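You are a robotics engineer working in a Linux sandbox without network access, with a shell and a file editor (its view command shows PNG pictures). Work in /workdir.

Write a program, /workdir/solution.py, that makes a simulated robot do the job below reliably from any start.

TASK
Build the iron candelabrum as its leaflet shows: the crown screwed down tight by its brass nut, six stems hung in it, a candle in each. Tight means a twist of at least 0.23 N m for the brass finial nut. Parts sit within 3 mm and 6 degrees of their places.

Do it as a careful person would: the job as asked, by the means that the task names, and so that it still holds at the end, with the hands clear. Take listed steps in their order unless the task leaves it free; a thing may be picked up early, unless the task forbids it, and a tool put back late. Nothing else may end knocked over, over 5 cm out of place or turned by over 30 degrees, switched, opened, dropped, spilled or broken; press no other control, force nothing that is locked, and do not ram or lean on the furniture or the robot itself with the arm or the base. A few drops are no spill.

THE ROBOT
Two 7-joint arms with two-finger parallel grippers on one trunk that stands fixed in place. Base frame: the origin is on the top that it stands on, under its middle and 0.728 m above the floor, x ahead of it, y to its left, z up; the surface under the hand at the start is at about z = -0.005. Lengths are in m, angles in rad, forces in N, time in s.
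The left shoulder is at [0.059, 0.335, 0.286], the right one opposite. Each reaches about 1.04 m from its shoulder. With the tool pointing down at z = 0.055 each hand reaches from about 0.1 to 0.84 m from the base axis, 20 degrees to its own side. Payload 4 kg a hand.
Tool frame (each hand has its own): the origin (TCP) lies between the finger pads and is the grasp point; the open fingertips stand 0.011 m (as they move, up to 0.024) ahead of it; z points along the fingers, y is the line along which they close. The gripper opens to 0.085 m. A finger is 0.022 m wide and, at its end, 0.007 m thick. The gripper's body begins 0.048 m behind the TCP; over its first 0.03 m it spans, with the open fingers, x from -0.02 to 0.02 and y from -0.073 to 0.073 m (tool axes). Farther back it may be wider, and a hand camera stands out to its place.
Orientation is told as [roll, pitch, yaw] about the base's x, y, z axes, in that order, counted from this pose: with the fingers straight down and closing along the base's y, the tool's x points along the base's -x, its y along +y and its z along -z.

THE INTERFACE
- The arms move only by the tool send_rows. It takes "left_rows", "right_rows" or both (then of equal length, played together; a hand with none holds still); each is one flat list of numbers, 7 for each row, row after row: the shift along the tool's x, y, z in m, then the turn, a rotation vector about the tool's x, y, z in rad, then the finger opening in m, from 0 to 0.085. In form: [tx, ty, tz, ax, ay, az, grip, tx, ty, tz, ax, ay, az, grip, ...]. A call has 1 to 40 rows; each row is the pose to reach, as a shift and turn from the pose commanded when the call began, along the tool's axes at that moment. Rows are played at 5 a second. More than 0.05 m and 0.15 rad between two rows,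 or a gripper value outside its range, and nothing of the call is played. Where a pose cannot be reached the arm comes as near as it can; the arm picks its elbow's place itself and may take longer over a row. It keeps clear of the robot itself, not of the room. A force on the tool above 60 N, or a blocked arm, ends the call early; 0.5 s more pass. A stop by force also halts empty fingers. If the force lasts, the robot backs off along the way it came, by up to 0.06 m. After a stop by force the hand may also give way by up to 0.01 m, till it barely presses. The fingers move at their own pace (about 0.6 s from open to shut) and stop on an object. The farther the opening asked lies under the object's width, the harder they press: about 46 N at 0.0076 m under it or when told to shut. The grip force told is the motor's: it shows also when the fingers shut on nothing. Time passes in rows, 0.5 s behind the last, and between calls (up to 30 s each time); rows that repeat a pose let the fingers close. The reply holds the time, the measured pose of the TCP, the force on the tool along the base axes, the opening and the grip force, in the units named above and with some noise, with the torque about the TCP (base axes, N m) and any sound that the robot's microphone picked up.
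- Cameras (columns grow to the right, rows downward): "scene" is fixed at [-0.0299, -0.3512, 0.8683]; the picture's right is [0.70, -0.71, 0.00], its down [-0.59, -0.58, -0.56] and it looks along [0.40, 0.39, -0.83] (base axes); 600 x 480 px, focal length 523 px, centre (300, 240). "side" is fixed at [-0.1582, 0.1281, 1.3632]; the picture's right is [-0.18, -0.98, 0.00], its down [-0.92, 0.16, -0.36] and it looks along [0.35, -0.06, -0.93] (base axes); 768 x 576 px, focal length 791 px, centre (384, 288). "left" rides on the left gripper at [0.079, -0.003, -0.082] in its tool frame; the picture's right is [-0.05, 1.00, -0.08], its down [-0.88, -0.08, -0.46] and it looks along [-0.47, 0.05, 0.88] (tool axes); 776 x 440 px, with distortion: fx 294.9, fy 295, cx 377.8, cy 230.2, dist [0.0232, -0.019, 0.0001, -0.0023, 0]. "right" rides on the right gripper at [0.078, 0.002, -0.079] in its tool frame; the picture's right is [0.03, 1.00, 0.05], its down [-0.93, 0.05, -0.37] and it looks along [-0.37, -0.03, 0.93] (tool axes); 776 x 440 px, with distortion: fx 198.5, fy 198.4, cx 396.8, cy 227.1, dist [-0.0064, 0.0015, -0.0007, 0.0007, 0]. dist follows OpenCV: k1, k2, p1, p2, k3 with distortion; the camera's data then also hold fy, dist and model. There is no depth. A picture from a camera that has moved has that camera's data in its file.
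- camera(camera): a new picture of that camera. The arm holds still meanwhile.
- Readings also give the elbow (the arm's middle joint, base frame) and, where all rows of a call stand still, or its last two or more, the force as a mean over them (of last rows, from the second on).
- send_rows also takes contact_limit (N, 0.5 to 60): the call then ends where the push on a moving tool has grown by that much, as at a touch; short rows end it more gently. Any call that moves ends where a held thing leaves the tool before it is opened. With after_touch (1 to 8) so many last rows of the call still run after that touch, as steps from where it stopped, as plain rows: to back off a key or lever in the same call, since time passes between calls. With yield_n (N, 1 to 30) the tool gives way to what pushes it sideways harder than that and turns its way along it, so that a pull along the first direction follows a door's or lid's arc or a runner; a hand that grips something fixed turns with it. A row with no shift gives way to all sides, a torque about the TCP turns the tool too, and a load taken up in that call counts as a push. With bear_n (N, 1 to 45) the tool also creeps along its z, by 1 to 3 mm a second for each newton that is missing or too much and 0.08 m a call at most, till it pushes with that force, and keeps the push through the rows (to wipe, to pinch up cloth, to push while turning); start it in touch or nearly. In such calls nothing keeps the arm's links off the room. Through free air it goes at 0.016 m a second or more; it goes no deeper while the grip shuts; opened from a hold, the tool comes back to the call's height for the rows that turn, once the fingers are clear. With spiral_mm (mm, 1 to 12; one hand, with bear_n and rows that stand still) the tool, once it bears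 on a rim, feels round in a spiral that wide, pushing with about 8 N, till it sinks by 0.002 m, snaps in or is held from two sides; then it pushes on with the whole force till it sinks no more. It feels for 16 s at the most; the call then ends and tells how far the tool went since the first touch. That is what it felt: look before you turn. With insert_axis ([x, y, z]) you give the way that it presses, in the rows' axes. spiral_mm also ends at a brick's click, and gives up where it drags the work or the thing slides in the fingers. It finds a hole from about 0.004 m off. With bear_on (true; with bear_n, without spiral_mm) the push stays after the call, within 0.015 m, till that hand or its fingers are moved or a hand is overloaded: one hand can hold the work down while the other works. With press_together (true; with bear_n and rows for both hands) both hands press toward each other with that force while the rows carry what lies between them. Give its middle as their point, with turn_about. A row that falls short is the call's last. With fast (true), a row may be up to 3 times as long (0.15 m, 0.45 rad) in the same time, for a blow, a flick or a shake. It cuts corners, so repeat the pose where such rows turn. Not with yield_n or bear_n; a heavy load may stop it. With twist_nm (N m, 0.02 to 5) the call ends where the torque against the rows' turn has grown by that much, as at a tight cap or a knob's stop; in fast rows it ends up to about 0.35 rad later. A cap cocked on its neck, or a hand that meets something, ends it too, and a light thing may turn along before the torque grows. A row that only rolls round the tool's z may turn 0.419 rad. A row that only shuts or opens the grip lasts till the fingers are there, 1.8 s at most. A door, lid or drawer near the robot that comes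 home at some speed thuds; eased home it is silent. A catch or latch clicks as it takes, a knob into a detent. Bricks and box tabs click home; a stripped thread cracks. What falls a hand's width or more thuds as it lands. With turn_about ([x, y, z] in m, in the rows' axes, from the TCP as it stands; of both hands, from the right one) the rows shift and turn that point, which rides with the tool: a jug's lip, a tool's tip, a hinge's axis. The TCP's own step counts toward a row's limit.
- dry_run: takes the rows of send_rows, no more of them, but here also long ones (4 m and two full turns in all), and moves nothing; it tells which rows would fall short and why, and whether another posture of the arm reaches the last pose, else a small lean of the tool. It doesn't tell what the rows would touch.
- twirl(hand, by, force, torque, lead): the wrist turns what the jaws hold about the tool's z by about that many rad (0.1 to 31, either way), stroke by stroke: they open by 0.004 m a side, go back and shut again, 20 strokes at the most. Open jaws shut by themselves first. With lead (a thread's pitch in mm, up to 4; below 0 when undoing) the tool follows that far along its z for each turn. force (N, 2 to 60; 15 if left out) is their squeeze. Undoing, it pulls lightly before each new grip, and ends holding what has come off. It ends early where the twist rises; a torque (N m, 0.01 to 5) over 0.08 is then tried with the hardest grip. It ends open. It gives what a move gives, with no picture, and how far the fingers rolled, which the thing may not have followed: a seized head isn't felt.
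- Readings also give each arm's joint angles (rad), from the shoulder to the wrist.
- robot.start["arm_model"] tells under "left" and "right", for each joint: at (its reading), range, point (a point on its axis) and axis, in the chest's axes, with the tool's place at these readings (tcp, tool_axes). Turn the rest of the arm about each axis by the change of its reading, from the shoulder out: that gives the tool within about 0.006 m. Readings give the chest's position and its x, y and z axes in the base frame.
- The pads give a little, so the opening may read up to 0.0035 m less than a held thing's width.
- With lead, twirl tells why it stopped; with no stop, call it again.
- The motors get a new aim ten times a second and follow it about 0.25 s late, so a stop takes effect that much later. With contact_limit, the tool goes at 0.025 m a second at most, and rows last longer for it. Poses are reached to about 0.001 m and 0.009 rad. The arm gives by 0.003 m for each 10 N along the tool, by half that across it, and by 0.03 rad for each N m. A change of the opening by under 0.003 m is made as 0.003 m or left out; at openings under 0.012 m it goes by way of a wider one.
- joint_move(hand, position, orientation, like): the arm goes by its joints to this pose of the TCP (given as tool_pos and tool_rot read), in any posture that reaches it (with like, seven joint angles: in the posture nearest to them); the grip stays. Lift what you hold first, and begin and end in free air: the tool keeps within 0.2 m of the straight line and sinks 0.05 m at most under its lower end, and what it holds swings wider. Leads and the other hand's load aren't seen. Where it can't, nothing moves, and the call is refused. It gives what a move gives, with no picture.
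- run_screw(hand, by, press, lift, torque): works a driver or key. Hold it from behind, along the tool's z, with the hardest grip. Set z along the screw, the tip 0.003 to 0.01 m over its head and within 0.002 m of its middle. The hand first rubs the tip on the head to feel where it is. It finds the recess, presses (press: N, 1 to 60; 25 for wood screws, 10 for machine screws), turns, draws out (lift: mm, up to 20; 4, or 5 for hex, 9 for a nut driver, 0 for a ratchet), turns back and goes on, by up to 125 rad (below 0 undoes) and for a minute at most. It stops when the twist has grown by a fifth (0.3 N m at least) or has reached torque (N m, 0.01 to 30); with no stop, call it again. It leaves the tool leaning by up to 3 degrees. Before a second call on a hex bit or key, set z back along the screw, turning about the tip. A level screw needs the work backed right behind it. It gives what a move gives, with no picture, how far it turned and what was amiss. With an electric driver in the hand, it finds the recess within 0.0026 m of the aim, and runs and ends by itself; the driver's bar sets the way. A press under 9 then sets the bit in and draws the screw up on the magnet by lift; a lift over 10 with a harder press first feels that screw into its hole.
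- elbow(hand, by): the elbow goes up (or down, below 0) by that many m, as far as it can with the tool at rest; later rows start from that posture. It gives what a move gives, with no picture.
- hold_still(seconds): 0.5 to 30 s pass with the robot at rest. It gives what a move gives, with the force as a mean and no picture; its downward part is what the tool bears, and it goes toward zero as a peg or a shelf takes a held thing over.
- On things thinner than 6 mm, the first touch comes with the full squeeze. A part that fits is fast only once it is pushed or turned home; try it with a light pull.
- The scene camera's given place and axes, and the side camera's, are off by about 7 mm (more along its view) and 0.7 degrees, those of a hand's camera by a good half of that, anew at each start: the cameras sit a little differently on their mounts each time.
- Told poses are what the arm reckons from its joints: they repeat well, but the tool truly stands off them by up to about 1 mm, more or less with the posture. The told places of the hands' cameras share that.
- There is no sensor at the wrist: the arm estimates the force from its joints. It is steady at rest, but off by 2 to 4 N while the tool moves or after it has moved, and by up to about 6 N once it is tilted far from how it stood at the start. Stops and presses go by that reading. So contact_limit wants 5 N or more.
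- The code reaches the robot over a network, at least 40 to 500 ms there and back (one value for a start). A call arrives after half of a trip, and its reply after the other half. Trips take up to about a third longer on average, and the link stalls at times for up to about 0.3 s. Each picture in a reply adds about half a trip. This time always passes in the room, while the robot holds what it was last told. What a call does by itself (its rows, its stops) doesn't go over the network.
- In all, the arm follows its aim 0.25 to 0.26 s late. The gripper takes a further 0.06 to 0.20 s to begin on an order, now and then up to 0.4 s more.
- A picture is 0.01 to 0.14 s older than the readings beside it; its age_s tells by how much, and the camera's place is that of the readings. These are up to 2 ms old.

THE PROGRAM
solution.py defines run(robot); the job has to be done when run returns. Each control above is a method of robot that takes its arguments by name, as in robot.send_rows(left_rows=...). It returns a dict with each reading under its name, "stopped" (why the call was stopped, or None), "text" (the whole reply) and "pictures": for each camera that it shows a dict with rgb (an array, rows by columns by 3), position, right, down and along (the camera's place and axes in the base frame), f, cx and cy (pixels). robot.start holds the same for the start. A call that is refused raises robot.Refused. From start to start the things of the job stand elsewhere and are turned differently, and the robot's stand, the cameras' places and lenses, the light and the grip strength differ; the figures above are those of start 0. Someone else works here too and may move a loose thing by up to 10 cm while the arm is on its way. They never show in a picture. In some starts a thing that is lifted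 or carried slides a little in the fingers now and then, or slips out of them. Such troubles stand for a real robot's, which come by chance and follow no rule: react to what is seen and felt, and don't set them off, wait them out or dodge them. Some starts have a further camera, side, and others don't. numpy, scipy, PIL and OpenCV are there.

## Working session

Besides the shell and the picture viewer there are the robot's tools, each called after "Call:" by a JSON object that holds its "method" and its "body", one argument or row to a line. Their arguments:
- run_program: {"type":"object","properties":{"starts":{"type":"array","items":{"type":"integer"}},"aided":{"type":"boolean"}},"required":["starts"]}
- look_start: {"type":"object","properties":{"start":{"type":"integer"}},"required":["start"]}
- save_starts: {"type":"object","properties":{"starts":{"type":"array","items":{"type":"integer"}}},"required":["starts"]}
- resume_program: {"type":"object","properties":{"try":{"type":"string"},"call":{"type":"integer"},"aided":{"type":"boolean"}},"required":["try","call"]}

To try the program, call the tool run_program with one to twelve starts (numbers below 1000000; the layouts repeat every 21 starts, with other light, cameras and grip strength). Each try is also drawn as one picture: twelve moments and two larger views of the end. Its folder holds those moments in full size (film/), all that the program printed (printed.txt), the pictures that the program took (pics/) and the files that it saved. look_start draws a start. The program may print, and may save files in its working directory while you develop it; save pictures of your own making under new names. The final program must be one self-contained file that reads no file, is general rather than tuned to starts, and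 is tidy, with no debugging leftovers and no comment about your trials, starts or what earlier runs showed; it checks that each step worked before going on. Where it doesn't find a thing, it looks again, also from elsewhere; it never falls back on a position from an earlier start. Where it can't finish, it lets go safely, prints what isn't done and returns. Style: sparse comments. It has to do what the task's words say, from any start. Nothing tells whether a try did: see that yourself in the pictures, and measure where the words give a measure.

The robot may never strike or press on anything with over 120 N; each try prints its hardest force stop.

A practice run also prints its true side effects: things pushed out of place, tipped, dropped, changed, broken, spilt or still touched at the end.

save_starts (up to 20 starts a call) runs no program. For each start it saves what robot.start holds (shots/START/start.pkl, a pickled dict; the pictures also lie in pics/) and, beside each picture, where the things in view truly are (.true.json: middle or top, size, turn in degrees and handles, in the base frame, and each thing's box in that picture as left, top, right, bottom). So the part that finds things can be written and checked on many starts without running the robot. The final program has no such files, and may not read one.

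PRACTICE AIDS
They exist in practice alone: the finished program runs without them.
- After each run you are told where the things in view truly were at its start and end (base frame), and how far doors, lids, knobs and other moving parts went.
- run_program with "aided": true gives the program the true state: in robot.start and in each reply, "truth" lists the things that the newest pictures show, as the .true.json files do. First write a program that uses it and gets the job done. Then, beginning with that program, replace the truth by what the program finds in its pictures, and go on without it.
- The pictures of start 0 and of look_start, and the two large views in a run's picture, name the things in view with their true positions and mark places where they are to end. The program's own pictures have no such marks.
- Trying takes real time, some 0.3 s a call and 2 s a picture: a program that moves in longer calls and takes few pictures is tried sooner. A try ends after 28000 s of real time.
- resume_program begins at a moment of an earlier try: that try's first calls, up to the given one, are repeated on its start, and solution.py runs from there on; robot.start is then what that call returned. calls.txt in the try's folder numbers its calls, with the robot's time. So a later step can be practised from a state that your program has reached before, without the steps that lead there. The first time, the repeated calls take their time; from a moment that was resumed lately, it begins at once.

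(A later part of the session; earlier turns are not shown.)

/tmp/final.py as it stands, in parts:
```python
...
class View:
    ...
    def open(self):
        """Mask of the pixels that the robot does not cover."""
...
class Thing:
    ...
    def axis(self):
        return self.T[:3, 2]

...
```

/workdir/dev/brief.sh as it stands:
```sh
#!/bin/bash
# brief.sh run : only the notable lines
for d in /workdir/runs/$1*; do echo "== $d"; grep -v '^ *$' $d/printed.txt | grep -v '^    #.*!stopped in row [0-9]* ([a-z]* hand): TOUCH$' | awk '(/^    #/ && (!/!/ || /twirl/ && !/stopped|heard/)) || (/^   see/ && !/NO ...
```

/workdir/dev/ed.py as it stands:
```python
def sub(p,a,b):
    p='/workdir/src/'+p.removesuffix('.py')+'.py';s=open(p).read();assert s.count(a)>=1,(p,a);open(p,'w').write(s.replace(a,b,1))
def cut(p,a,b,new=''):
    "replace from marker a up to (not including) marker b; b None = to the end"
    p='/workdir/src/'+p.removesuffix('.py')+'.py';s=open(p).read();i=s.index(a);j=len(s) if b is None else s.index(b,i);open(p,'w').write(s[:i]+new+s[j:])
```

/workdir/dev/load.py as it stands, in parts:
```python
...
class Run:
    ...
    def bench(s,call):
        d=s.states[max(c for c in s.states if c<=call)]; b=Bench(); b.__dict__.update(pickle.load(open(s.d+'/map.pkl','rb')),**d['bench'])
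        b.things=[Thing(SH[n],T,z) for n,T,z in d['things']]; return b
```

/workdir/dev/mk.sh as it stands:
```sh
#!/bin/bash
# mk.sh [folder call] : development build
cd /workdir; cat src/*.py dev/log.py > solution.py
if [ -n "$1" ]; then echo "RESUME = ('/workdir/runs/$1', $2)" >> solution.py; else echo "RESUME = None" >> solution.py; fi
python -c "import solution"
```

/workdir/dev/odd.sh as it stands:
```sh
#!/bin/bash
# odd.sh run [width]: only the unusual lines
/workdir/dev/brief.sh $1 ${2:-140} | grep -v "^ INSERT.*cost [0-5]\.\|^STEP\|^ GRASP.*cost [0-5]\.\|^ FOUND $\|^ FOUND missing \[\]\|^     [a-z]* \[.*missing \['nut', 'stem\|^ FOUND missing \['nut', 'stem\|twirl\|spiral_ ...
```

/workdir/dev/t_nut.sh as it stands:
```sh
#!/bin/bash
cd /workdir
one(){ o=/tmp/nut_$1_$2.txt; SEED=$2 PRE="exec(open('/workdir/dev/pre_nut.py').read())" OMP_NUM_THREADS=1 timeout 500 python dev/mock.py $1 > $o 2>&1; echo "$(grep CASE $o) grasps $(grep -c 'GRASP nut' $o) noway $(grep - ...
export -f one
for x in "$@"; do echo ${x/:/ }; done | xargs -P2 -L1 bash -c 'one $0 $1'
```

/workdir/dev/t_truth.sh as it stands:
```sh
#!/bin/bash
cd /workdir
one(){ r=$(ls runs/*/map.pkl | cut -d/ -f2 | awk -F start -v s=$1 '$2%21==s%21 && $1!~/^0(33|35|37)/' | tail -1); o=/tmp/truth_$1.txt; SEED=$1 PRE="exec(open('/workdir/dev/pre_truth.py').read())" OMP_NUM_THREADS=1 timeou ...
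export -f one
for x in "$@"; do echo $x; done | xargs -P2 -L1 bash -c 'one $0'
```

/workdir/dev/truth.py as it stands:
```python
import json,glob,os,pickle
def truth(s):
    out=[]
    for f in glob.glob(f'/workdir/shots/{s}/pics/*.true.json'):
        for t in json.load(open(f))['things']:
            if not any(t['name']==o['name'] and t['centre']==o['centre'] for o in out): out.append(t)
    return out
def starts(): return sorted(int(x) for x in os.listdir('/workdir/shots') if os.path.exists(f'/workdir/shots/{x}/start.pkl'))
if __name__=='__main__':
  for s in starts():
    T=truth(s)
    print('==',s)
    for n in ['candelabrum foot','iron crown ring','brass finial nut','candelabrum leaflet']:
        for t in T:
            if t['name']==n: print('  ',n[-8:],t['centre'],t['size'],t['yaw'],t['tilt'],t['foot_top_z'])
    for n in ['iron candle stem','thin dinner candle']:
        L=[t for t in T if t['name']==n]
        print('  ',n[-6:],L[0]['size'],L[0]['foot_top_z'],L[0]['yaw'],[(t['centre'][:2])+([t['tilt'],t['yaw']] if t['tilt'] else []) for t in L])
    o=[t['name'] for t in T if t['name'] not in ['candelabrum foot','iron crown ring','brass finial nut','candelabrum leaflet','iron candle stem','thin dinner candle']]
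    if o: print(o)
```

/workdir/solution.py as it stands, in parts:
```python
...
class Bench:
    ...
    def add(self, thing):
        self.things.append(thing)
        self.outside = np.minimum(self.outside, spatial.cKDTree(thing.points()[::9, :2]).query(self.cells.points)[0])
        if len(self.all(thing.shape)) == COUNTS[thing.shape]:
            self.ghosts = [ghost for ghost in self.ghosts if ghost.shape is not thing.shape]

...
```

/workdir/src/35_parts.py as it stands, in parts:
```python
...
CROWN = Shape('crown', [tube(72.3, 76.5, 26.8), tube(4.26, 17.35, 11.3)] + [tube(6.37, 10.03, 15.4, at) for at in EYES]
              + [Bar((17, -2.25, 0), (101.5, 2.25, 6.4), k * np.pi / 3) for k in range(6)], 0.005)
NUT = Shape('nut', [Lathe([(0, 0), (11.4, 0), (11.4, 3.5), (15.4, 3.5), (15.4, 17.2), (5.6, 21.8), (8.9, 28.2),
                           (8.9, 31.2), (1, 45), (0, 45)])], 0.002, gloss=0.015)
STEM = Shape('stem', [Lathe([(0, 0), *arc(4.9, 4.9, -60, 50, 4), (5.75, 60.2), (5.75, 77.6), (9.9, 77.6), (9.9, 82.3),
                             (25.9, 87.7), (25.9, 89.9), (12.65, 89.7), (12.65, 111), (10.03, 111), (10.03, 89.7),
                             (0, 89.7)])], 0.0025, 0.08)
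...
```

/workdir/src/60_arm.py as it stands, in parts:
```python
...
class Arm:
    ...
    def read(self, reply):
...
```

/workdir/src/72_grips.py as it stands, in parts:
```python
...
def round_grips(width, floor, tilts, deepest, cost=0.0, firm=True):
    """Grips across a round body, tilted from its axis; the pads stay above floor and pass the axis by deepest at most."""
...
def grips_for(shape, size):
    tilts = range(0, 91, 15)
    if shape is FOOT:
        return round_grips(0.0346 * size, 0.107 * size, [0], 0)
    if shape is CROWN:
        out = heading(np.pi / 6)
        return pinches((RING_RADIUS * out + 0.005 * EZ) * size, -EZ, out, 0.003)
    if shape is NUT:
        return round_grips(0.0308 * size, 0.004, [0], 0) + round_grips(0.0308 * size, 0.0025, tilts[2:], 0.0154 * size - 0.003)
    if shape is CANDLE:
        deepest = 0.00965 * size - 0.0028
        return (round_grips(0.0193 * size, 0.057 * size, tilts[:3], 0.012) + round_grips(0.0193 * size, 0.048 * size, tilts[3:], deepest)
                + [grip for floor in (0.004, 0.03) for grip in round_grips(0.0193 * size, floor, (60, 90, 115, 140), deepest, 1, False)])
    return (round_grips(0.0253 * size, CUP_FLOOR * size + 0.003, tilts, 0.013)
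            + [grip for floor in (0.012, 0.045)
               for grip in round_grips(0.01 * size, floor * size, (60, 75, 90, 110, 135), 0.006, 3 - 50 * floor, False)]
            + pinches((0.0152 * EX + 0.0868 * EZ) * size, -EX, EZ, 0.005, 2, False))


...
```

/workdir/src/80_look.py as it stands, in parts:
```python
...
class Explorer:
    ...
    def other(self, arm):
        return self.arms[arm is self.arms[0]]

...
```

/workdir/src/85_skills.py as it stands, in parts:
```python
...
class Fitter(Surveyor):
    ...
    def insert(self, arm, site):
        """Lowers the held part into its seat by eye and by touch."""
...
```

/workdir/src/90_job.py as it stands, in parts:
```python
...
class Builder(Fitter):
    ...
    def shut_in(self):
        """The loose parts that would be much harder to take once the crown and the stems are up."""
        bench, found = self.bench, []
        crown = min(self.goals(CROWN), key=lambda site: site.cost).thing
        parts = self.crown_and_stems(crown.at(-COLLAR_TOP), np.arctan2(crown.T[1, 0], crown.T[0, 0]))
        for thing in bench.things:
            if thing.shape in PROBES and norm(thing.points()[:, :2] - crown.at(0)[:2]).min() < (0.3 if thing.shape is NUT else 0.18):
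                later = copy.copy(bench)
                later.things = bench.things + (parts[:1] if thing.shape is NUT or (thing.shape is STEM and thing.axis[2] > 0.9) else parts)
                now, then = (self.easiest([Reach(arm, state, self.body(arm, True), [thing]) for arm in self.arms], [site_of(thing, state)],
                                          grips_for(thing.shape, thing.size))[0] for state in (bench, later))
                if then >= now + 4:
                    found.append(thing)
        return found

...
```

```bash
cd /workdir && python - <<'EOF'
exec(open('dev/ed.py').read())
sub('72_grips','''        return round_grips(0.0308 * size, 0.004, [0], 0) + round_grips(0.0308 * size, 0.0025, tilts[2:], 0.0154 * size - 0.003)
''','''        width, deepest = 0.0308 * size, 0.0154 * size - 0.003
        return (round_grips(width, 0.004, [0], 0) + round_grips(width, 0.0025, tilts[2:], deepest)
                + round_grips(width, 0.0045, (110, 130), deepest, 1, False))
''')
sub('90_job','''                later = copy.copy(bench)
                later.things = bench.things + (parts[:1] if thing.shape is NUT or (thing.shape is STEM and thing.axis[2] > 0.9) else parts)
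''','''                later, early = copy.copy(bench), thing.shape is NUT or (thing.shape is STEM and thing.axis[2] > 0.9)
                later.things = [other for other in bench.things if other.shape is not CROWN] + (parts[:1] if early else parts)
''')
EOF
dev/mk.sh; dev/t_truth.sh 2137 2112 2119 2133 2140 2154;  grep -h "GRASP nut\|LAY nut" /tmp/truth_2137.txt | cut -c1-120; dev/t_nut.sh 021_start13:9 021_start16:13 029_start24:37 029_start46:45 029_start72:49 039_start1015:0;  python - <<'EOF'
import sys; sys.path.insert(0,'dev')
from truth import *
print([(t['centre'],t['tilt'],t['yaw']) for t in truth(2117) if 'stem' in t['name']])
import collections
c=collections.Counter((t['name'][-6:],10*round(t['tilt']/10)) for s in starts() for t in truth(s) if any(w in t['name'] for w in('stem','dinner','nut','crown','foot')))
print(c)
print([s for s in starts() if any('stem' in t['name'] and t['tilt']>95 for t in truth(s))])
EOF
```

```text
CASE 039_start1020 2112 shift 101 107 106 n 17 grasps 18 noway 0 worst 19.1 UNDONE [] t1473 cpu49
CASE 021_start16 2137 shift 48 56 48 n 17 grasps 18 noway 0 worst 8.4 UNDONE [] t1466 cpu50
CASE 039_start1020 2133 shift 101 107 106 n 17 grasps 18 noway 0 worst 8.7 UNDONE [] t1453 cpu55
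CASE 022_start19 2119 shift 1 0 1 n 17 grasps 19 noway 0 worst 7.7 UNDONE [] t1511 cpu71
CASE 039_start1020 2154 shift 1 1 1 n 17 grasps 16 noway 0 worst 7.0 UNDONE [] t1370 cpu41
CASE 022_start19 2140 shift 1 0 1 n 17 grasps 19 noway 0 worst 7.3 UNDONE [] t1443 cpu60
 GRASP nut [164.2 372.1 12.0] t90.0 right cost 3.1 lean 40 w30/48 way [0.0 0.0 110.0]
 LAY nut [422.0 123.8 12.6] t90.0 right cost 8.4 lean 40 w30/48 way [0.0 0.0 60.0]
 GRASP nut [422.0 123.8 12.6] t90.0 left cost 1.4 lean 14 w30/47 way [0.0 0.0 110.0]
 LAY nut [282.8 38.0 12.6] t90.0 left cost 7.7 lean 0 w30/48 way [0.0 0.0 60.0]
 GRASP nut [282.8 38.0 12.6] t90.0 right cost 3.3 lean 44 w30/45 way [0.0 0.0 110.0]
 GRASP nut [272.0 213.0 134.8] t0.0 right cost 1.4 lean 0 w30/48 way [0.0 0.0 9.7]
CASE 021_start13 9 nut [0.088 0.424] axis [ 0.7 -0.7] foot [0.351 0.126] grasps 2 noway 0 NUT OK cpu9
CASE 021_start16 13 nut [0.036 0.406] axis [ 0.9 -0.3] foot [0.32  0.217] grasps 2 noway 0 NUT OK cpu11
CASE 029_start46 45 nut [0.114 0.42 ] axis [-0.5 -0.9] foot [0.393 0.164] grasps 2 noway 0 NUT OK cpu9
CASE 029_start24 37 nut [0.109 0.397] axis [-0.3 -1. ] foot [0.305 0.039] grasps 2 noway 0 NUT OK cpu12
CASE 029_start72 49 nut [0.15  0.388] axis [-1.  -0.1] foot [0.409 0.076] grasps 2 noway 0 NUT OK cpu11
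CASE 039_start1015 0 nut [0.088 0.01 ] axis [ 0.7 -0.7] foot [ 0.224 -0.032] grasps 3 noway 0 NUT OK cpu18
[([0.431, -0.112, 0.068], 0, -94.0), ([0.329, -0.204, 0.05], 20, 176.0), ([0.422, -0.251, 0.068], 0, -94.0), ([0.5, -0.116, 0.068], 0, -94.0), ([0.496, -0.186, 0.068], 0, -94.0), ([0.491, -0.255, 0.068], 0, -94.0)]
Counter({('candle', 0): 541, ('e stem', 0): 416, ('e stem', 80): 133, ('m foot', 0): 93, ('n ring', 0): 93, ('al nut', 90): 93, ('e stem', 60): 7, ('candle', 10): 7, ('candle', 20): 6, ('candle', 90): 3, ('e stem', 20): 2, ('candle', 120): 1})
[]
```

```bash
cd /workdir && python - <<'EOF'
import sys; sys.path.insert(0,'dev')
from truth import *
for s in starts():
    L=[(t['name'][-6:],t['tilt']) for t in truth(s) if ('stem' in t['name'] and 1<t['tilt']<72) or ('dinner' in t['name'] and t['tilt']>3)]
    if L: print(s,s%21,L)
EOF
```

```text
4 4 [('e stem', 2)]
12 12 [('e stem', 61), ('candle', 23)]
15 15 [('e stem', 61), ('candle', 16), ('candle', 14)]
17 17 [('e stem', 61), ('candle', 10), ('candle', 115)]
22 1 [('e stem', 2)]
122 17 [('e stem', 21), ('candle', 12)]
143 17 [('candle', 13)]
185 17 [('e stem', 61), ('candle', 15), ('candle', 15)]
2104 4 [('e stem', 2)]
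2106 6 [('e stem', 3)]
2112 12 [('e stem', 61), ('candle', 90)]
2117 17 [('e stem', 20), ('candle', 11)]
2133 12 [('candle', 90)]
2136 15 [('e stem', 61), ('candle', 13), ('candle', 15)]
2138 17 [('candle', 11)]
2146 4 [('e stem', 2)]
2154 12 [('e stem', 61), ('candle', 90), ('candle', 15)]
```

Call:
{"method": "look_start", "body": {
  "start": 2117
}}

```text
t: 0.0
left_tool_pos: [0.5429, 0.0146, 0.3118]
left_tool_rot: [0.0, 0.0, -0.002]
left_ft_force: [0.0, 0.0, 0.0]
left_moment: [0.0, 0.0, 0.0]
left_gripper_width: 0.0851
left_grasp_force: 0.1
left_joint angles: [0.475, 0.688, -0.244, 0.871, 0.154, 1.597, 2.482]
left_elbow: [0.2993, 0.213, 0.6121]
right_tool_pos: [0.4046, -0.3633, 0.2927]
right_tool_rot: [0.0, 0.0, 0.0]
right_ft_force: [0.0, 0.0, 0.0]
right_moment: [0.0, 0.0, 0.0]
right_gripper_width: 0.0851
right_grasp_force: 0.1
right_joint angles: [-2.269, -0.787, -1.246, 1.759, -0.74, 1.66, -2.08]
right_elbow: [0.2469, -0.0921, 0.5779]
chest position: [-0.0001, 0.0002, 0.2857]
chest axes: [[1.0, -0.0001, 0.0], [0.0001, 1.0, 0.0], [0.0, 0.0, 1.0]]
pictures: runs/044_start2117/pics/000_scene.png, runs/044_start2117/pics/000_right.png, runs/044_start2117/pics/000_left.png, runs/044_start2117/pics/000_side.png
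```

Call:
{"method": "run_program", "body": {
  "starts": [2117,2137,2146,2112,2116,2138],
  "aided": true
}}

```text
start 2117: the program ran to its end; ended at 1127 s after 490 calls; force stops 0; side effects: none; picture: runs/045_start2117/film.png
truly, at the start (base frame, m): candelabrum foot middle [0.468, 0.014, 0.071], turned 161.0 degrees; iron crown ring middle [0.407, 0.33, 0.011], turned -94.0 degrees; iron candle stem middle [0.431, -0.112, 0.068], turned -94.0 degrees; thin dinner candle middle [0.304, -0.061, 0.049], turned -94.0 degrees; iron candle stem middle [0.329, -0.204, 0.05], turned 176.0 degrees; thin dinner candle middle [0.301, -0.11, 0.049], turned -94.0 degrees; iron candle stem middle [0.422, -0.251, 0.068], turned -94.0 degrees; thin dinner candle middle [0.297, -0.158, 0.049], turned -94.0 degrees; iron candle stem middle [0.5, -0.116, 0.068], turned -94.0 degrees; thin dinner candle middle [0.288, -0.208, 0.05], turned -85.0 degrees; iron candle stem middle [0.496, -0.186, 0.068], turned -94.0 degrees; thin dinner candle middle [0.291, -0.255, 0.049], turned -94.0 degrees; iron candle stem middle [0.491, -0.255, 0.068], turned -94.0 degrees; thin dinner candle middle [0.288, -0.303, 0.049], turned -94.0 degrees; brass finial nut middle [0.216, 0.259, 0.013], turned -107.0 degrees; candelabrum leaflet middle [0.663, 0.129, 0.117], turned -93.0 degrees
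truly, at the end (base frame, m): candelabrum foot middle [0.469, 0.038, 0.071], turned 157.0 degrees; iron crown ring middle [0.469, 0.037, 0.133], turned -133.0 degrees; iron candle stem middle [0.501, -0.07, 0.112], turned -80.0 degrees; thin dinner candle middle [0.392, -0.043, 0.192], turned -103.0 degrees; iron candle stem middle [0.392, -0.043, 0.112], turned -152.0 degrees; thin dinner candle middle [0.36, 0.064, 0.192], turned -89.0 degrees; iron candle stem middle [0.437, 0.144, 0.112], turned 1.0 degrees; thin dinner candle middle [0.501, -0.07, 0.192], turned -77.0 degrees; iron candle stem middle [0.577, 0.011, 0.112], turned -98.0 degrees; thin dinner candle middle [0.546, 0.118, 0.192], turned -14.0 degrees; iron candle stem middle [0.36, 0.063, 0.112], turned -103.0 degrees; thin dinner candle middle [0.578, 0.011, 0.192], turned -74.0 degrees; iron candle stem middle [0.546, 0.118, 0.112], turned -89.0 degrees; thin dinner candle middle [0.437, 0.144, 0.192], turned 2.0 degrees; brass finial nut middle [0.469, 0.038, 0.153], turned 140.0 degrees; turned oak post middle [0.095, -0.618, 0.03], turned -94.0 degrees

start 2137: the program ran to its end; ended at 1488 s after 515 calls; force stops 0; side effects: none; picture: runs/045_start2137/film.png
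truly, at the start (base frame, m): candelabrum foot middle [0.272, 0.213, 0.069], turned -20.0 degrees; iron crown ring middle [0.334, 0.452, 0.011], turned -84.0 degrees; iron candle stem middle [0.349, -0.081, 0.066], turned -88.0 degrees; thin dinner candle middle [0.222, -0.045, 0.047], turned -88.0 degrees; iron candle stem middle [0.351, -0.149, 0.066], turned -88.0 degrees; thin dinner candle middle [0.223, -0.093, 0.047], turned -88.0 degrees; iron candle stem middle [0.353, -0.218, 0.066], turned -88.0 degrees; thin dinner candle middle [0.225, -0.14, 0.047], turned -88.0 degrees; iron candle stem middle [0.417, -0.079, 0.066], turned -88.0 degrees; thin dinner candle middle [0.226, -0.187, 0.047], turned -88.0 degrees; iron candle stem middle [0.419, -0.147, 0.066], turned -88.0 degrees; thin dinner candle middle [0.228, -0.235, 0.047], turned -88.0 degrees; iron candle stem middle [0.543, -0.182, 0.014], turned 40.0 degrees; thin dinner candle middle [0.23, -0.282, 0.047], turned -88.0 degrees; brass finial nut middle [0.145, 0.383, 0.012], turned 37.0 degrees; candelabrum leaflet middle [0.558, 0.084, 0.127], turned -89.0 degrees
truly, at the end (base frame, m): candelabrum foot middle [0.273, 0.212, 0.069], turned -34.0 degrees; iron crown ring middle [0.273, 0.212, 0.129], turned -125.0 degrees; iron candle stem middle [0.382, 0.203, 0.109], turned -57.0 degrees; thin dinner candle middle [0.319, 0.114, 0.187], turned -63.0 degrees; iron candle stem middle [0.211, 0.123, 0.109], turned -13.0 degrees; thin dinner candle middle [0.211, 0.122, 0.187], turned -75.0 degrees; iron candle stem middle [0.226, 0.311, 0.109], turned -129.0 degrees; thin dinner candle middle [0.383, 0.203, 0.187], turned -34.0 degrees; iron candle stem middle [0.165, 0.221, 0.109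], turned -73.0 degrees; thin dinner candle middle [0.334, 0.302, 0.187], turned -56.0 degrees; iron candle stem middle [0.319, 0.114, 0.109], turned -59.0 degrees; thin dinner candle middle [0.227, 0.31, 0.187], turned -34.0 degrees; iron candle stem middle [0.335, 0.302, 0.109], turned -21.0 degrees; thin dinner candle middle [0.166, 0.22, 0.187], turned -78.0 degrees; brass finial nut middle [0.273, 0.212, 0.149], turned 1.0 degrees; turned oak post middle [0.025, -0.586, 0.066], turned -88.0 degrees

start 2146: the program ran to its end; ended at 965 s after 431 calls; force stops 0; side effects: none; picture: runs/045_start2146/film.png
truly, at the start (base frame, m): candelabrum foot middle [0.399, -0.388, 0.064], turned -106.0 degrees; iron crown ring middle [0.283, -0.054, 0.009], turned 32.0 degrees; iron candle stem middle [0.44, -0.545, 0.062], turned -84.0 degrees; thin dinner candle middle [0.317, -0.519, 0.044], turned -84.0 degrees; iron candle stem middle [0.447, -0.61, 0.062], turned -84.0 degrees; thin dinner candle middle [0.321, -0.564, 0.044], turned -84.0 degrees; iron candle stem middle [0.445, -0.717, 0.062], turned 126.0 degrees; thin dinner candle middle [0.326, -0.609, 0.044], turned -84.0 degrees; iron candle stem middle [0.626, -0.57, 0.012], turned -129.0 degrees; thin dinner candle middle [0.33, -0.654, 0.044], turned -84.0 degrees; iron candle stem middle [0.512, -0.604, 0.062], turned -84.0 degrees; thin dinner candle middle [0.335, -0.699, 0.044], turned -84.0 degrees; iron candle stem middle [0.595, -0.702, 0.012], turned 122.0 degrees; thin dinner candle middle [0.34, -0.744, 0.044], turned -84.0 degrees; brass finial nut middle [0.344, -0.226, 0.01], turned 64.0 degrees; carafe middle [0.153, -0.623, 0.115], turned 169.0 degrees
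truly, at the end (base frame, m): candelabrum foot middle [0.399, -0.387, 0.064], turned -106.0 degrees; iron crown ring middle [0.399, -0.387, 0.122], turned 10.0 degrees; iron candle stem middle [0.297, -0.405, 0.103], turned -50.0 degrees; thin dinner candle middle [0.363, -0.485, 0.177], turned -80.0 degrees; iron candle stem middle [0.333, -0.307, 0.103], turned 10.0 degrees; thin dinner candle middle [0.466, -0.468, 0.177], turned -65.0 degrees; iron candle stem middle [0.501, -0.369, 0.103], turned 136.0 degrees; thin dinner candle middle [0.502, -0.37, 0.177], turned -50.0 degrees; iron candle stem middle [0.466, -0.467, 0.103], turned -60.0 degrees; thin dinner candle middle [0.435, -0.289, 0.177], turned -20.0 degrees; iron candle stem middle [0.363, -0.485, 0.103], turned -80.0 degrees; thin dinner candle middle [0.297, -0.405, 0.177], turned -50.0 degrees; iron candle stem middle [0.434, -0.289, 0.103], turned 118.0 degrees; thin dinner candle middle [0.333, -0.307, 0.177], turned -20.0 degrees; brass finial nut middle [0.399, -0.387, 0.141], turned 116.0 degrees; carafe middle [0.153, -0.623, 0.115], turned 169.0 degrees

start 2112: the program ran to its end; ended at 1656 s after 646 calls; force stops 0; side effects: none; picture: runs/045_start2112/film.png
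truly, at the start (base frame, m): candelabrum foot middle [0.292, -0.113, 0.065], turned -88.0 degrees; iron crown ring middle [0.206, 0.161, 0.008], turned -177.0 degrees; iron candle stem middle [0.406, -0.299, 0.062], turned -88.0 degrees; thin dinner candle middle [0.277, -0.263, 0.044], turned -88.0 degrees; iron candle stem middle [0.408, -0.366, 0.062], turned -88.0 degrees; thin dinner candle middle [0.279, -0.309, 0.044], turned -88.0 degrees; iron candle stem middle [0.335, -0.467, 0.023], turned -96.0 degrees; thin dinner candle middle [0.28, -0.356, 0.044], turned -88.0 degrees; iron candle stem middle [0.555, -0.292, 0.011], turned 31.0 degrees; thin dinner candle middle [0.282, -0.403, 0.044], turned -88.0 degrees; iron candle stem middle [0.475, -0.363, 0.062], turned -88.0 degrees; thin dinner candle middle [0.186, -0.495, 0.004], turned 50.0 degrees; iron candle stem middle [0.477, -0.431, 0.062], turned -88.0 degrees; thin dinner candle middle [0.285, -0.496, 0.044], turned -88.0 degrees; brass finial nut middle [0.322, 0.01, 0.009], turned -26.0 degrees; opened merlot bottle middle [0.641, -0.512, 0.146], turned 24.0 degrees
truly, at the end (base frame, m): candelabrum foot middle [0.292, -0.114, 0.065], turned -88.0 degrees; iron crown ring middle [0.293, -0.113, 0.124], turned -180.0 degrees; iron candle stem middle [0.4, -0.114, 0.104], turned -57.0 degrees; thin dinner candle middle [0.347, -0.207, 0.181], turned -90.0 degrees; iron candle stem middle [0.346, -0.02, 0.104], turned -30.0 degrees; thin dinner candle middle [0.24, -0.208, 0.181], turned -90.0 degrees; iron candle stem middle [0.186, -0.114, 0.104], turned -37.0 degrees; thin dinner candle middle [0.401, -0.114, 0.181], turned -52.0 degrees; iron candle stem middle [0.347, -0.207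, 0.104], turned -106.0 degrees; thin dinner candle middle [0.186, -0.115, 0.181], turned -90.0 degrees; iron candle stem middle [0.239, -0.021, 0.104], turned 32.0 degrees; thin dinner candle middle [0.239, -0.021, 0.181], turned 3.0 degrees; iron candle stem middle [0.239, -0.207, 0.104], turned -102.0 degrees; thin dinner candle middle [0.347, -0.02, 0.181], turned -92.0 degrees; brass finial nut middle [0.292, -0.114, 0.144], turned 163.0 degrees; oak stave middle [0.198, 0.61, 0.087], turned -88.0 degrees

start 2116: the program ran to its end; ended at 1156 s after 516 calls; force stops 0; side effects: none; picture: runs/045_start2116/film.png
truly, at the start (base frame, m): candelabrum foot middle [0.285, 0.136, 0.074], turned -57.0 degrees; iron crown ring middle [0.248, 0.441, 0.011], turned -93.0 degrees; iron candle stem middle [0.297, -0.09, 0.071], turned -88.0 degrees; thin dinner candle middle [0.166, -0.051, 0.051], turned -88.0 degrees; iron candle stem middle [0.3, -0.163, 0.071], turned -88.0 degrees; thin dinner candle middle [0.168, -0.102, 0.051], turned -88.0 degrees; iron candle stem middle [0.302, -0.236, 0.071], turned -88.0 degrees; thin dinner candle middle [0.17, -0.153, 0.051], turned -88.0 degrees; iron candle stem middle [0.37, -0.088, 0.071], turned -88.0 degrees; thin dinner candle middle [0.171, -0.203, 0.051], turned -88.0 degrees; iron candle stem middle [0.373, -0.161, 0.071], turned -88.0 degrees; thin dinner candle middle [0.173, -0.254, 0.051], turned -88.0 degrees; iron candle stem middle [0.497, -0.211, 0.015], turned 133.0 degrees; thin dinner candle middle [0.175, -0.304, 0.051], turned -88.0 degrees; brass finial nut middle [0.0, 0.251, 0.013], turned 64.0 degrees; candelabrum leaflet middle [0.516, 0.136, 0.139], turned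 -89.0 degrees
truly, at the end (base frame, m): candelabrum foot middle [0.284, 0.135, 0.074], turned -77.0 degrees; iron crown ring middle [0.285, 0.135, 0.138], turned -160.0 degrees; iron candle stem middle [0.374, 0.061, 0.116], turned -55.0 degrees; thin dinner candle middle [0.265, 0.02, 0.199], turned -70.0 degrees; iron candle stem middle [0.196, 0.209, 0.116], turned -40.0 degrees; thin dinner candle middle [0.374, 0.06, 0.2], turned -55.0 degrees; iron candle stem middle [0.265, 0.02, 0.116], turned -70.0 degrees; thin dinner candle middle [0.175, 0.094, 0.199], turned -70.0 degrees; iron candle stem middle [0.175, 0.095, 0.116], turned -25.0 degrees; thin dinner candle middle [0.394, 0.174, 0.2], turned -55.0 degrees; iron candle stem middle [0.394, 0.174, 0.116], turned -25.0 degrees; thin dinner candle middle [0.304, 0.249, 0.199], turned -10.0 degrees; iron candle stem middle [0.304, 0.249, 0.116], turned 65.0 degrees; thin dinner candle middle [0.196, 0.209, 0.199], turned -129.0 degrees; brass finial nut middle [0.284, 0.135, 0.159], turned 167.0 degrees; turned oak post middle [-0.047, -0.616, 0.122], turned -88.0 degrees

start 2138: the program ran to its end; ended at 1209 s after 506 calls; force stops 0; side effects: none; picture: runs/045_start2138/film.png
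truly, at the start (base frame, m): candelabrum foot middle [0.468, 0.014, 0.071], turned 161.0 degrees; iron crown ring middle [0.407, 0.33, 0.011], turned -94.0 degrees; iron candle stem middle [0.431, -0.112, 0.068], turned -94.0 degrees; thin dinner candle middle [0.304, -0.061, 0.049], turned -94.0 degrees; iron candle stem middle [0.409, -0.179, 0.015], turned -11.0 degrees; thin dinner candle middle [0.301, -0.11, 0.049], turned -94.0 degrees; iron candle stem middle [0.422, -0.251, 0.068], turned -94.0 degrees; thin dinner candle middle [0.297, -0.158, 0.049], turned -94.0 degrees; iron candle stem middle [0.5, -0.116, 0.068], turned -94.0 degrees; thin dinner candle middle [0.288, -0.208, 0.05], turned -84.0 degrees; iron candle stem middle [0.496, -0.186, 0.068], turned -94.0 degrees; thin dinner candle middle [0.291, -0.255, 0.049], turned -94.0 degrees; iron candle stem middle [0.491, -0.255, 0.068], turned -94.0 degrees; thin dinner candle middle [0.288, -0.303, 0.049], turned -94.0 degrees; brass finial nut middle [0.216, 0.259, 0.013], turned -107.0 degrees; candelabrum leaflet middle [0.663, 0.129, 0.117], turned -93.0 degrees
truly, at the end (base frame, m): candelabrum foot middle [0.47, 0.038, 0.071], turned 161.0 degrees; iron crown ring middle [0.471, 0.038, 0.133], turned -130.0 degrees; iron candle stem middle [0.543, 0.123, 0.112], turned -15.0 degrees; thin dinner candle middle [0.362, 0.057, 0.192], turned -70.0 degrees; iron candle stem middle [0.433, 0.143, 0.112], turned -113.0 degrees; thin dinner candle middle [0.4, -0.048, 0.192], turned -85.0 degrees; iron candle stem middle [0.361, 0.057, 0.112], turned -89.0 degrees; thin dinner candle middle [0.509, -0.067, 0.192], turned -92.0 degrees; iron candle stem middle [0.581, 0.019, 0.112],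 turned -70.0 degrees; thin dinner candle middle [0.543, 0.123, 0.192], turned -48.0 degrees; iron candle stem middle [0.4, -0.048, 0.112], turned -62.0 degrees; thin dinner candle middle [0.433, 0.143, 0.192], turned -100.0 degrees; iron candle stem middle [0.509, -0.067, 0.112], turned -95.0 degrees; thin dinner candle middle [0.581, 0.019, 0.192], turned -85.0 degrees; brass finial nut middle [0.47, 0.038, 0.153], turned 116.0 degrees; turned oak post middle [0.095, -0.618, 0.03], turned -94.0 degrees
```

```bash
cd /workdir && cat src/*.py > solution.py && wc solution.py && awk 'length>140' src/*.py | wc -l && python -m pyflakes solution.py 2>&1 | head; python -c "import ast;ast.parse(open('solution.py').read())"; ls; ls runs 2>/dev/null | tail -5; cat dev/mk.sh
```

```text
  2644  16150 132121 solution.py
0
python3.13: No module named pyflakes
dev
final_v1.py
final_v2.py
pics
runs
shots
solution.py
src
start0
v
045_start2116
045_start2117
045_start2137
045_start2138
045_start2146
#!/bin/bash
# mk.sh [folder call] : development build
cd /workdir; cat src/*.py dev/log.py > solution.py
if [ -n "$1" ]; then echo "RESUME = ('/workdir/runs/$1', $2)" >> solution.py; else echo "RESUME = None" >> solution.py; fi
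python -c "import solution"
```

```bash
cd /workdir && grep -n "#" solution.py | head -100; grep -n "open(\|truth\|pickle\|imwrite\|\.save\|import " solution.py
```

```text
19:# ---------------------------------------------------------------- geometry
109:# ---------------------------------------------------------------- arm kinematics
187:# ---------------------------------------------------------------- shape of the robot
274:# ---------------------------------------------------------------- pictures
360:# ---------------------------------------------------------------- shapes of the parts
531:# Nominal measures of the kit; one size factor, found in the pictures, scales them all.
536:# The slope of a stem that lies on the table.
558:# What carries each part and where: in the kit, and in the finished candelabrum.
562:# How far each part goes down from where it first meets its seat.
566:# ---------------------------------------------------------------- fitting a shape to pictures
658:                # The errors within a picture go together, so many edges tell little more than a few.
677:# ---------------------------------------------------------------- calibration
753:# ---------------------------------------------------------------- depth from pairs of pictures
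838:# ---------------------------------------------------------------- finding the big things
877:# The outline by which each is found, its height, and the turns to try.
920:# ---------------------------------------------------------------- finding the small things
935:# Each material's tone beside that of iron, how its hue goes with its brightness, and its spread.
950:        # Wax may have the colour of the table, but shows as a bright ridge.
1000:# Pairs of spots just inside and just outside each shape's outline, as (radius, height) in mm, and the height of its bulk.
1089:            # Shadows can look like iron and draw the guesses aside.
1153:# How much the colour counts beside the edges.
1177:# ---------------------------------------------------------------- what is known of the workplace
1320:# ---------------------------------------------------------------- the arms
1463:# Shoulder and elbow angles that keep the hand high and near its own base.
1470:    # A load may swing in the fingers.
1527:# ---------------------------------------------------------------- reaching
1576:# ---------------------------------------------------------------- ways to take a part and to put it down
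1804:# ---------------------------------------------------------------- moving about and looking
1807:    # Tool places (x, y to the hand's own side), yaw and forward pitch in degrees.
1932:# ---------------------------------------------------------------- keeping track of the things
1950:            # Its rings fit however it is turned.
2094:# ---------------------------------------------------------------- handling the parts
2096:# Well above the 0.23 N m that count as tight, since the arm only estimates the twist; lower if the pads slip.
2099:# Forces, each used while the part is short of its seat by more than the length beside it, or a candle still sinks.
2265:                # Its push fit would keep the tilt that the spiral leaves.
2349:# ---------------------------------------------------------------- the job
2422:            # Eyes that a tilted hand can reach are kept for the stems that lie.
2533:        # The wrist needs room to roll: neither close to its shoulder nor far from it.
2:import copy
3:import functools
4:import itertools
5:import operator
6:from dataclasses import dataclass
8:import cv2
9:import numpy as np
10:from scipy import fft, ndimage, optimize, spatial
11:from scipy.sparse import csgraph
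12:from scipy.spatial.transform import Rotation
325:    def open(self):
```

```bash
cd /workdir && python - <<'E'
import ast,re,collections
s=open('solution.py').read()
t=ast.parse(s)
names=set()
for n in ast.walk(t):
    if isinstance(n,(ast.FunctionDef,ast.ClassDef)): names.add(n.name)
for n in t.body:
    if isinstance(n,ast.Assign):
        for x in n.targets:
            for y in ast.walk(x):
                if isinstance(y,ast.Name): names.add(y.id)
    if isinstance(n,(ast.Import,ast.ImportFrom)):
        for a in n.names: names.add(a.asname or a.name)
for n in sorted(names):
    c=len(re.findall(r'\b'+re.escape(n)+r'\b',s))
    if c<2: print('unused',n)
# unused locals
for f in ast.walk(t):
    if isinstance(f,ast.FunctionDef):
        st=collections.Counter();ld=set()
        for y in ast.walk(f):
            if isinstance(y,ast.Name):
                if isinstance(y.ctx,ast.Store): st[y.id]+=1
                else: ld.add(y.id)
        for a in f.args.args:
            if a.arg not in ld and a.arg!='self': print('unused arg',f.name,a.arg)
        for k in st:
            if k not in ld and k!='_': print('unused local',f.name,k)
E
cp solution.py final_v3.py; for s in 2117 2137 2146 2112 2116 2138; do echo == $s; dev/odd.sh 045_start$s 160 | head -12; done
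```

```text
== 2117
== /workdir/runs/045_start2117
The candelabrum is built.
END t1127 cpu79 calls 490 pics 114
== 2137
== /workdir/runs/045_start2137
      2  SLOW jump by 1.2
The candelabrum is built.
END t1488 cpu104 calls 515 pics 119
== 2146
== /workdir/runs/045_start2146
The candelabrum is built.
END t965 cpu73 calls 431 pics 105
== 2112
== /workdir/runs/045_start2112
    #106 joint r t244 [261.9 80.4 158.2] F [-2.  1. -0.] w0.0 !heard: thud !stopped (right hand): the held thing left the tool
the nut slipped out of the right hand
   see stem [114.1 135.3 -0.5] t76.3 moved [3.1 5.2 0.3] m0.23 n1 NOT SEEN  TRUE [-1.1 -7.1 -1.3] t76
the stem is not where it should be
 GRASP candle [156.1 -469.5 5.5] t91.7 right cost 13.0 lean 31 w19/37 way [0.0 0.0 110.0]
 ROUTE right legs 2 len 1.7 hazard 0.0/5.8/5.8 gap 30/30/30 cpu 1.5
    #546 send_ r t1411 [209.4 -515.6 49.2] F [-3.  2.  1.] w14.3 contact_limit=15 !stopped in row 6 (right hand): the held thing left the tool
the candle slipped out of the right hand
 ROUTE right legs 2 len 1.4 hazard 6.4/6.4/0.0 gap 30/30/30 cpu 0.9
 GRASP candle [220.3 -525.5 4.1] t89.7 right cost 7.6 lean 25 w19/37 way [0.0 0.0 110.0]
The candelabrum is built.
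== 2116
== /workdir/runs/045_start2116
     strip [171.4 -177.6 -0.0] t0.0 m0.75 missing ['crown', 'nut', 'stem', 'candle'] hints ['[248.1 439.3 30.7]']
 FOUND missing ['crown', 'nut', 'stem', 'candle'] hints ['[248.3 441.3 30.4]']
 GRASP nut [-13.9 232.8 13.3] t90.9 right cost 8.0 lean 19 w32/50 way [0.0 0.0 110.0]
 ROUTE right legs 4 len 4.4 hazard 0.5/0.5/0.0 gap 29/8/12 cpu 1.3
The candelabrum is built.
END t1156 cpu97 calls 516 pics 121
== 2138
== /workdir/runs/045_start2138
 GRASP stem [426.6 -230.4 3.2] t76.4 left cost 8.5 lean 27 w4/17 way [-25.3 75.9 3.0]
   see stem [399.6 -155.8 3.4] t76.8 moved [-12.4 -4.6 -0.6] m0.27 n1 NOT SEEN  TRUE [-9.4 -2.8 -1.1] t76
the stem is not where it should be
   see candle [296.5 -205.4 6.1] t10.9 moved [2.2 -0.4 -0.4] m0.19 n5 NOT SEEN  TRUE [6.8 3.0 -2.0] t0
The candelabrum is built.
END t1209 cpu113 calls 506 pics 120
```

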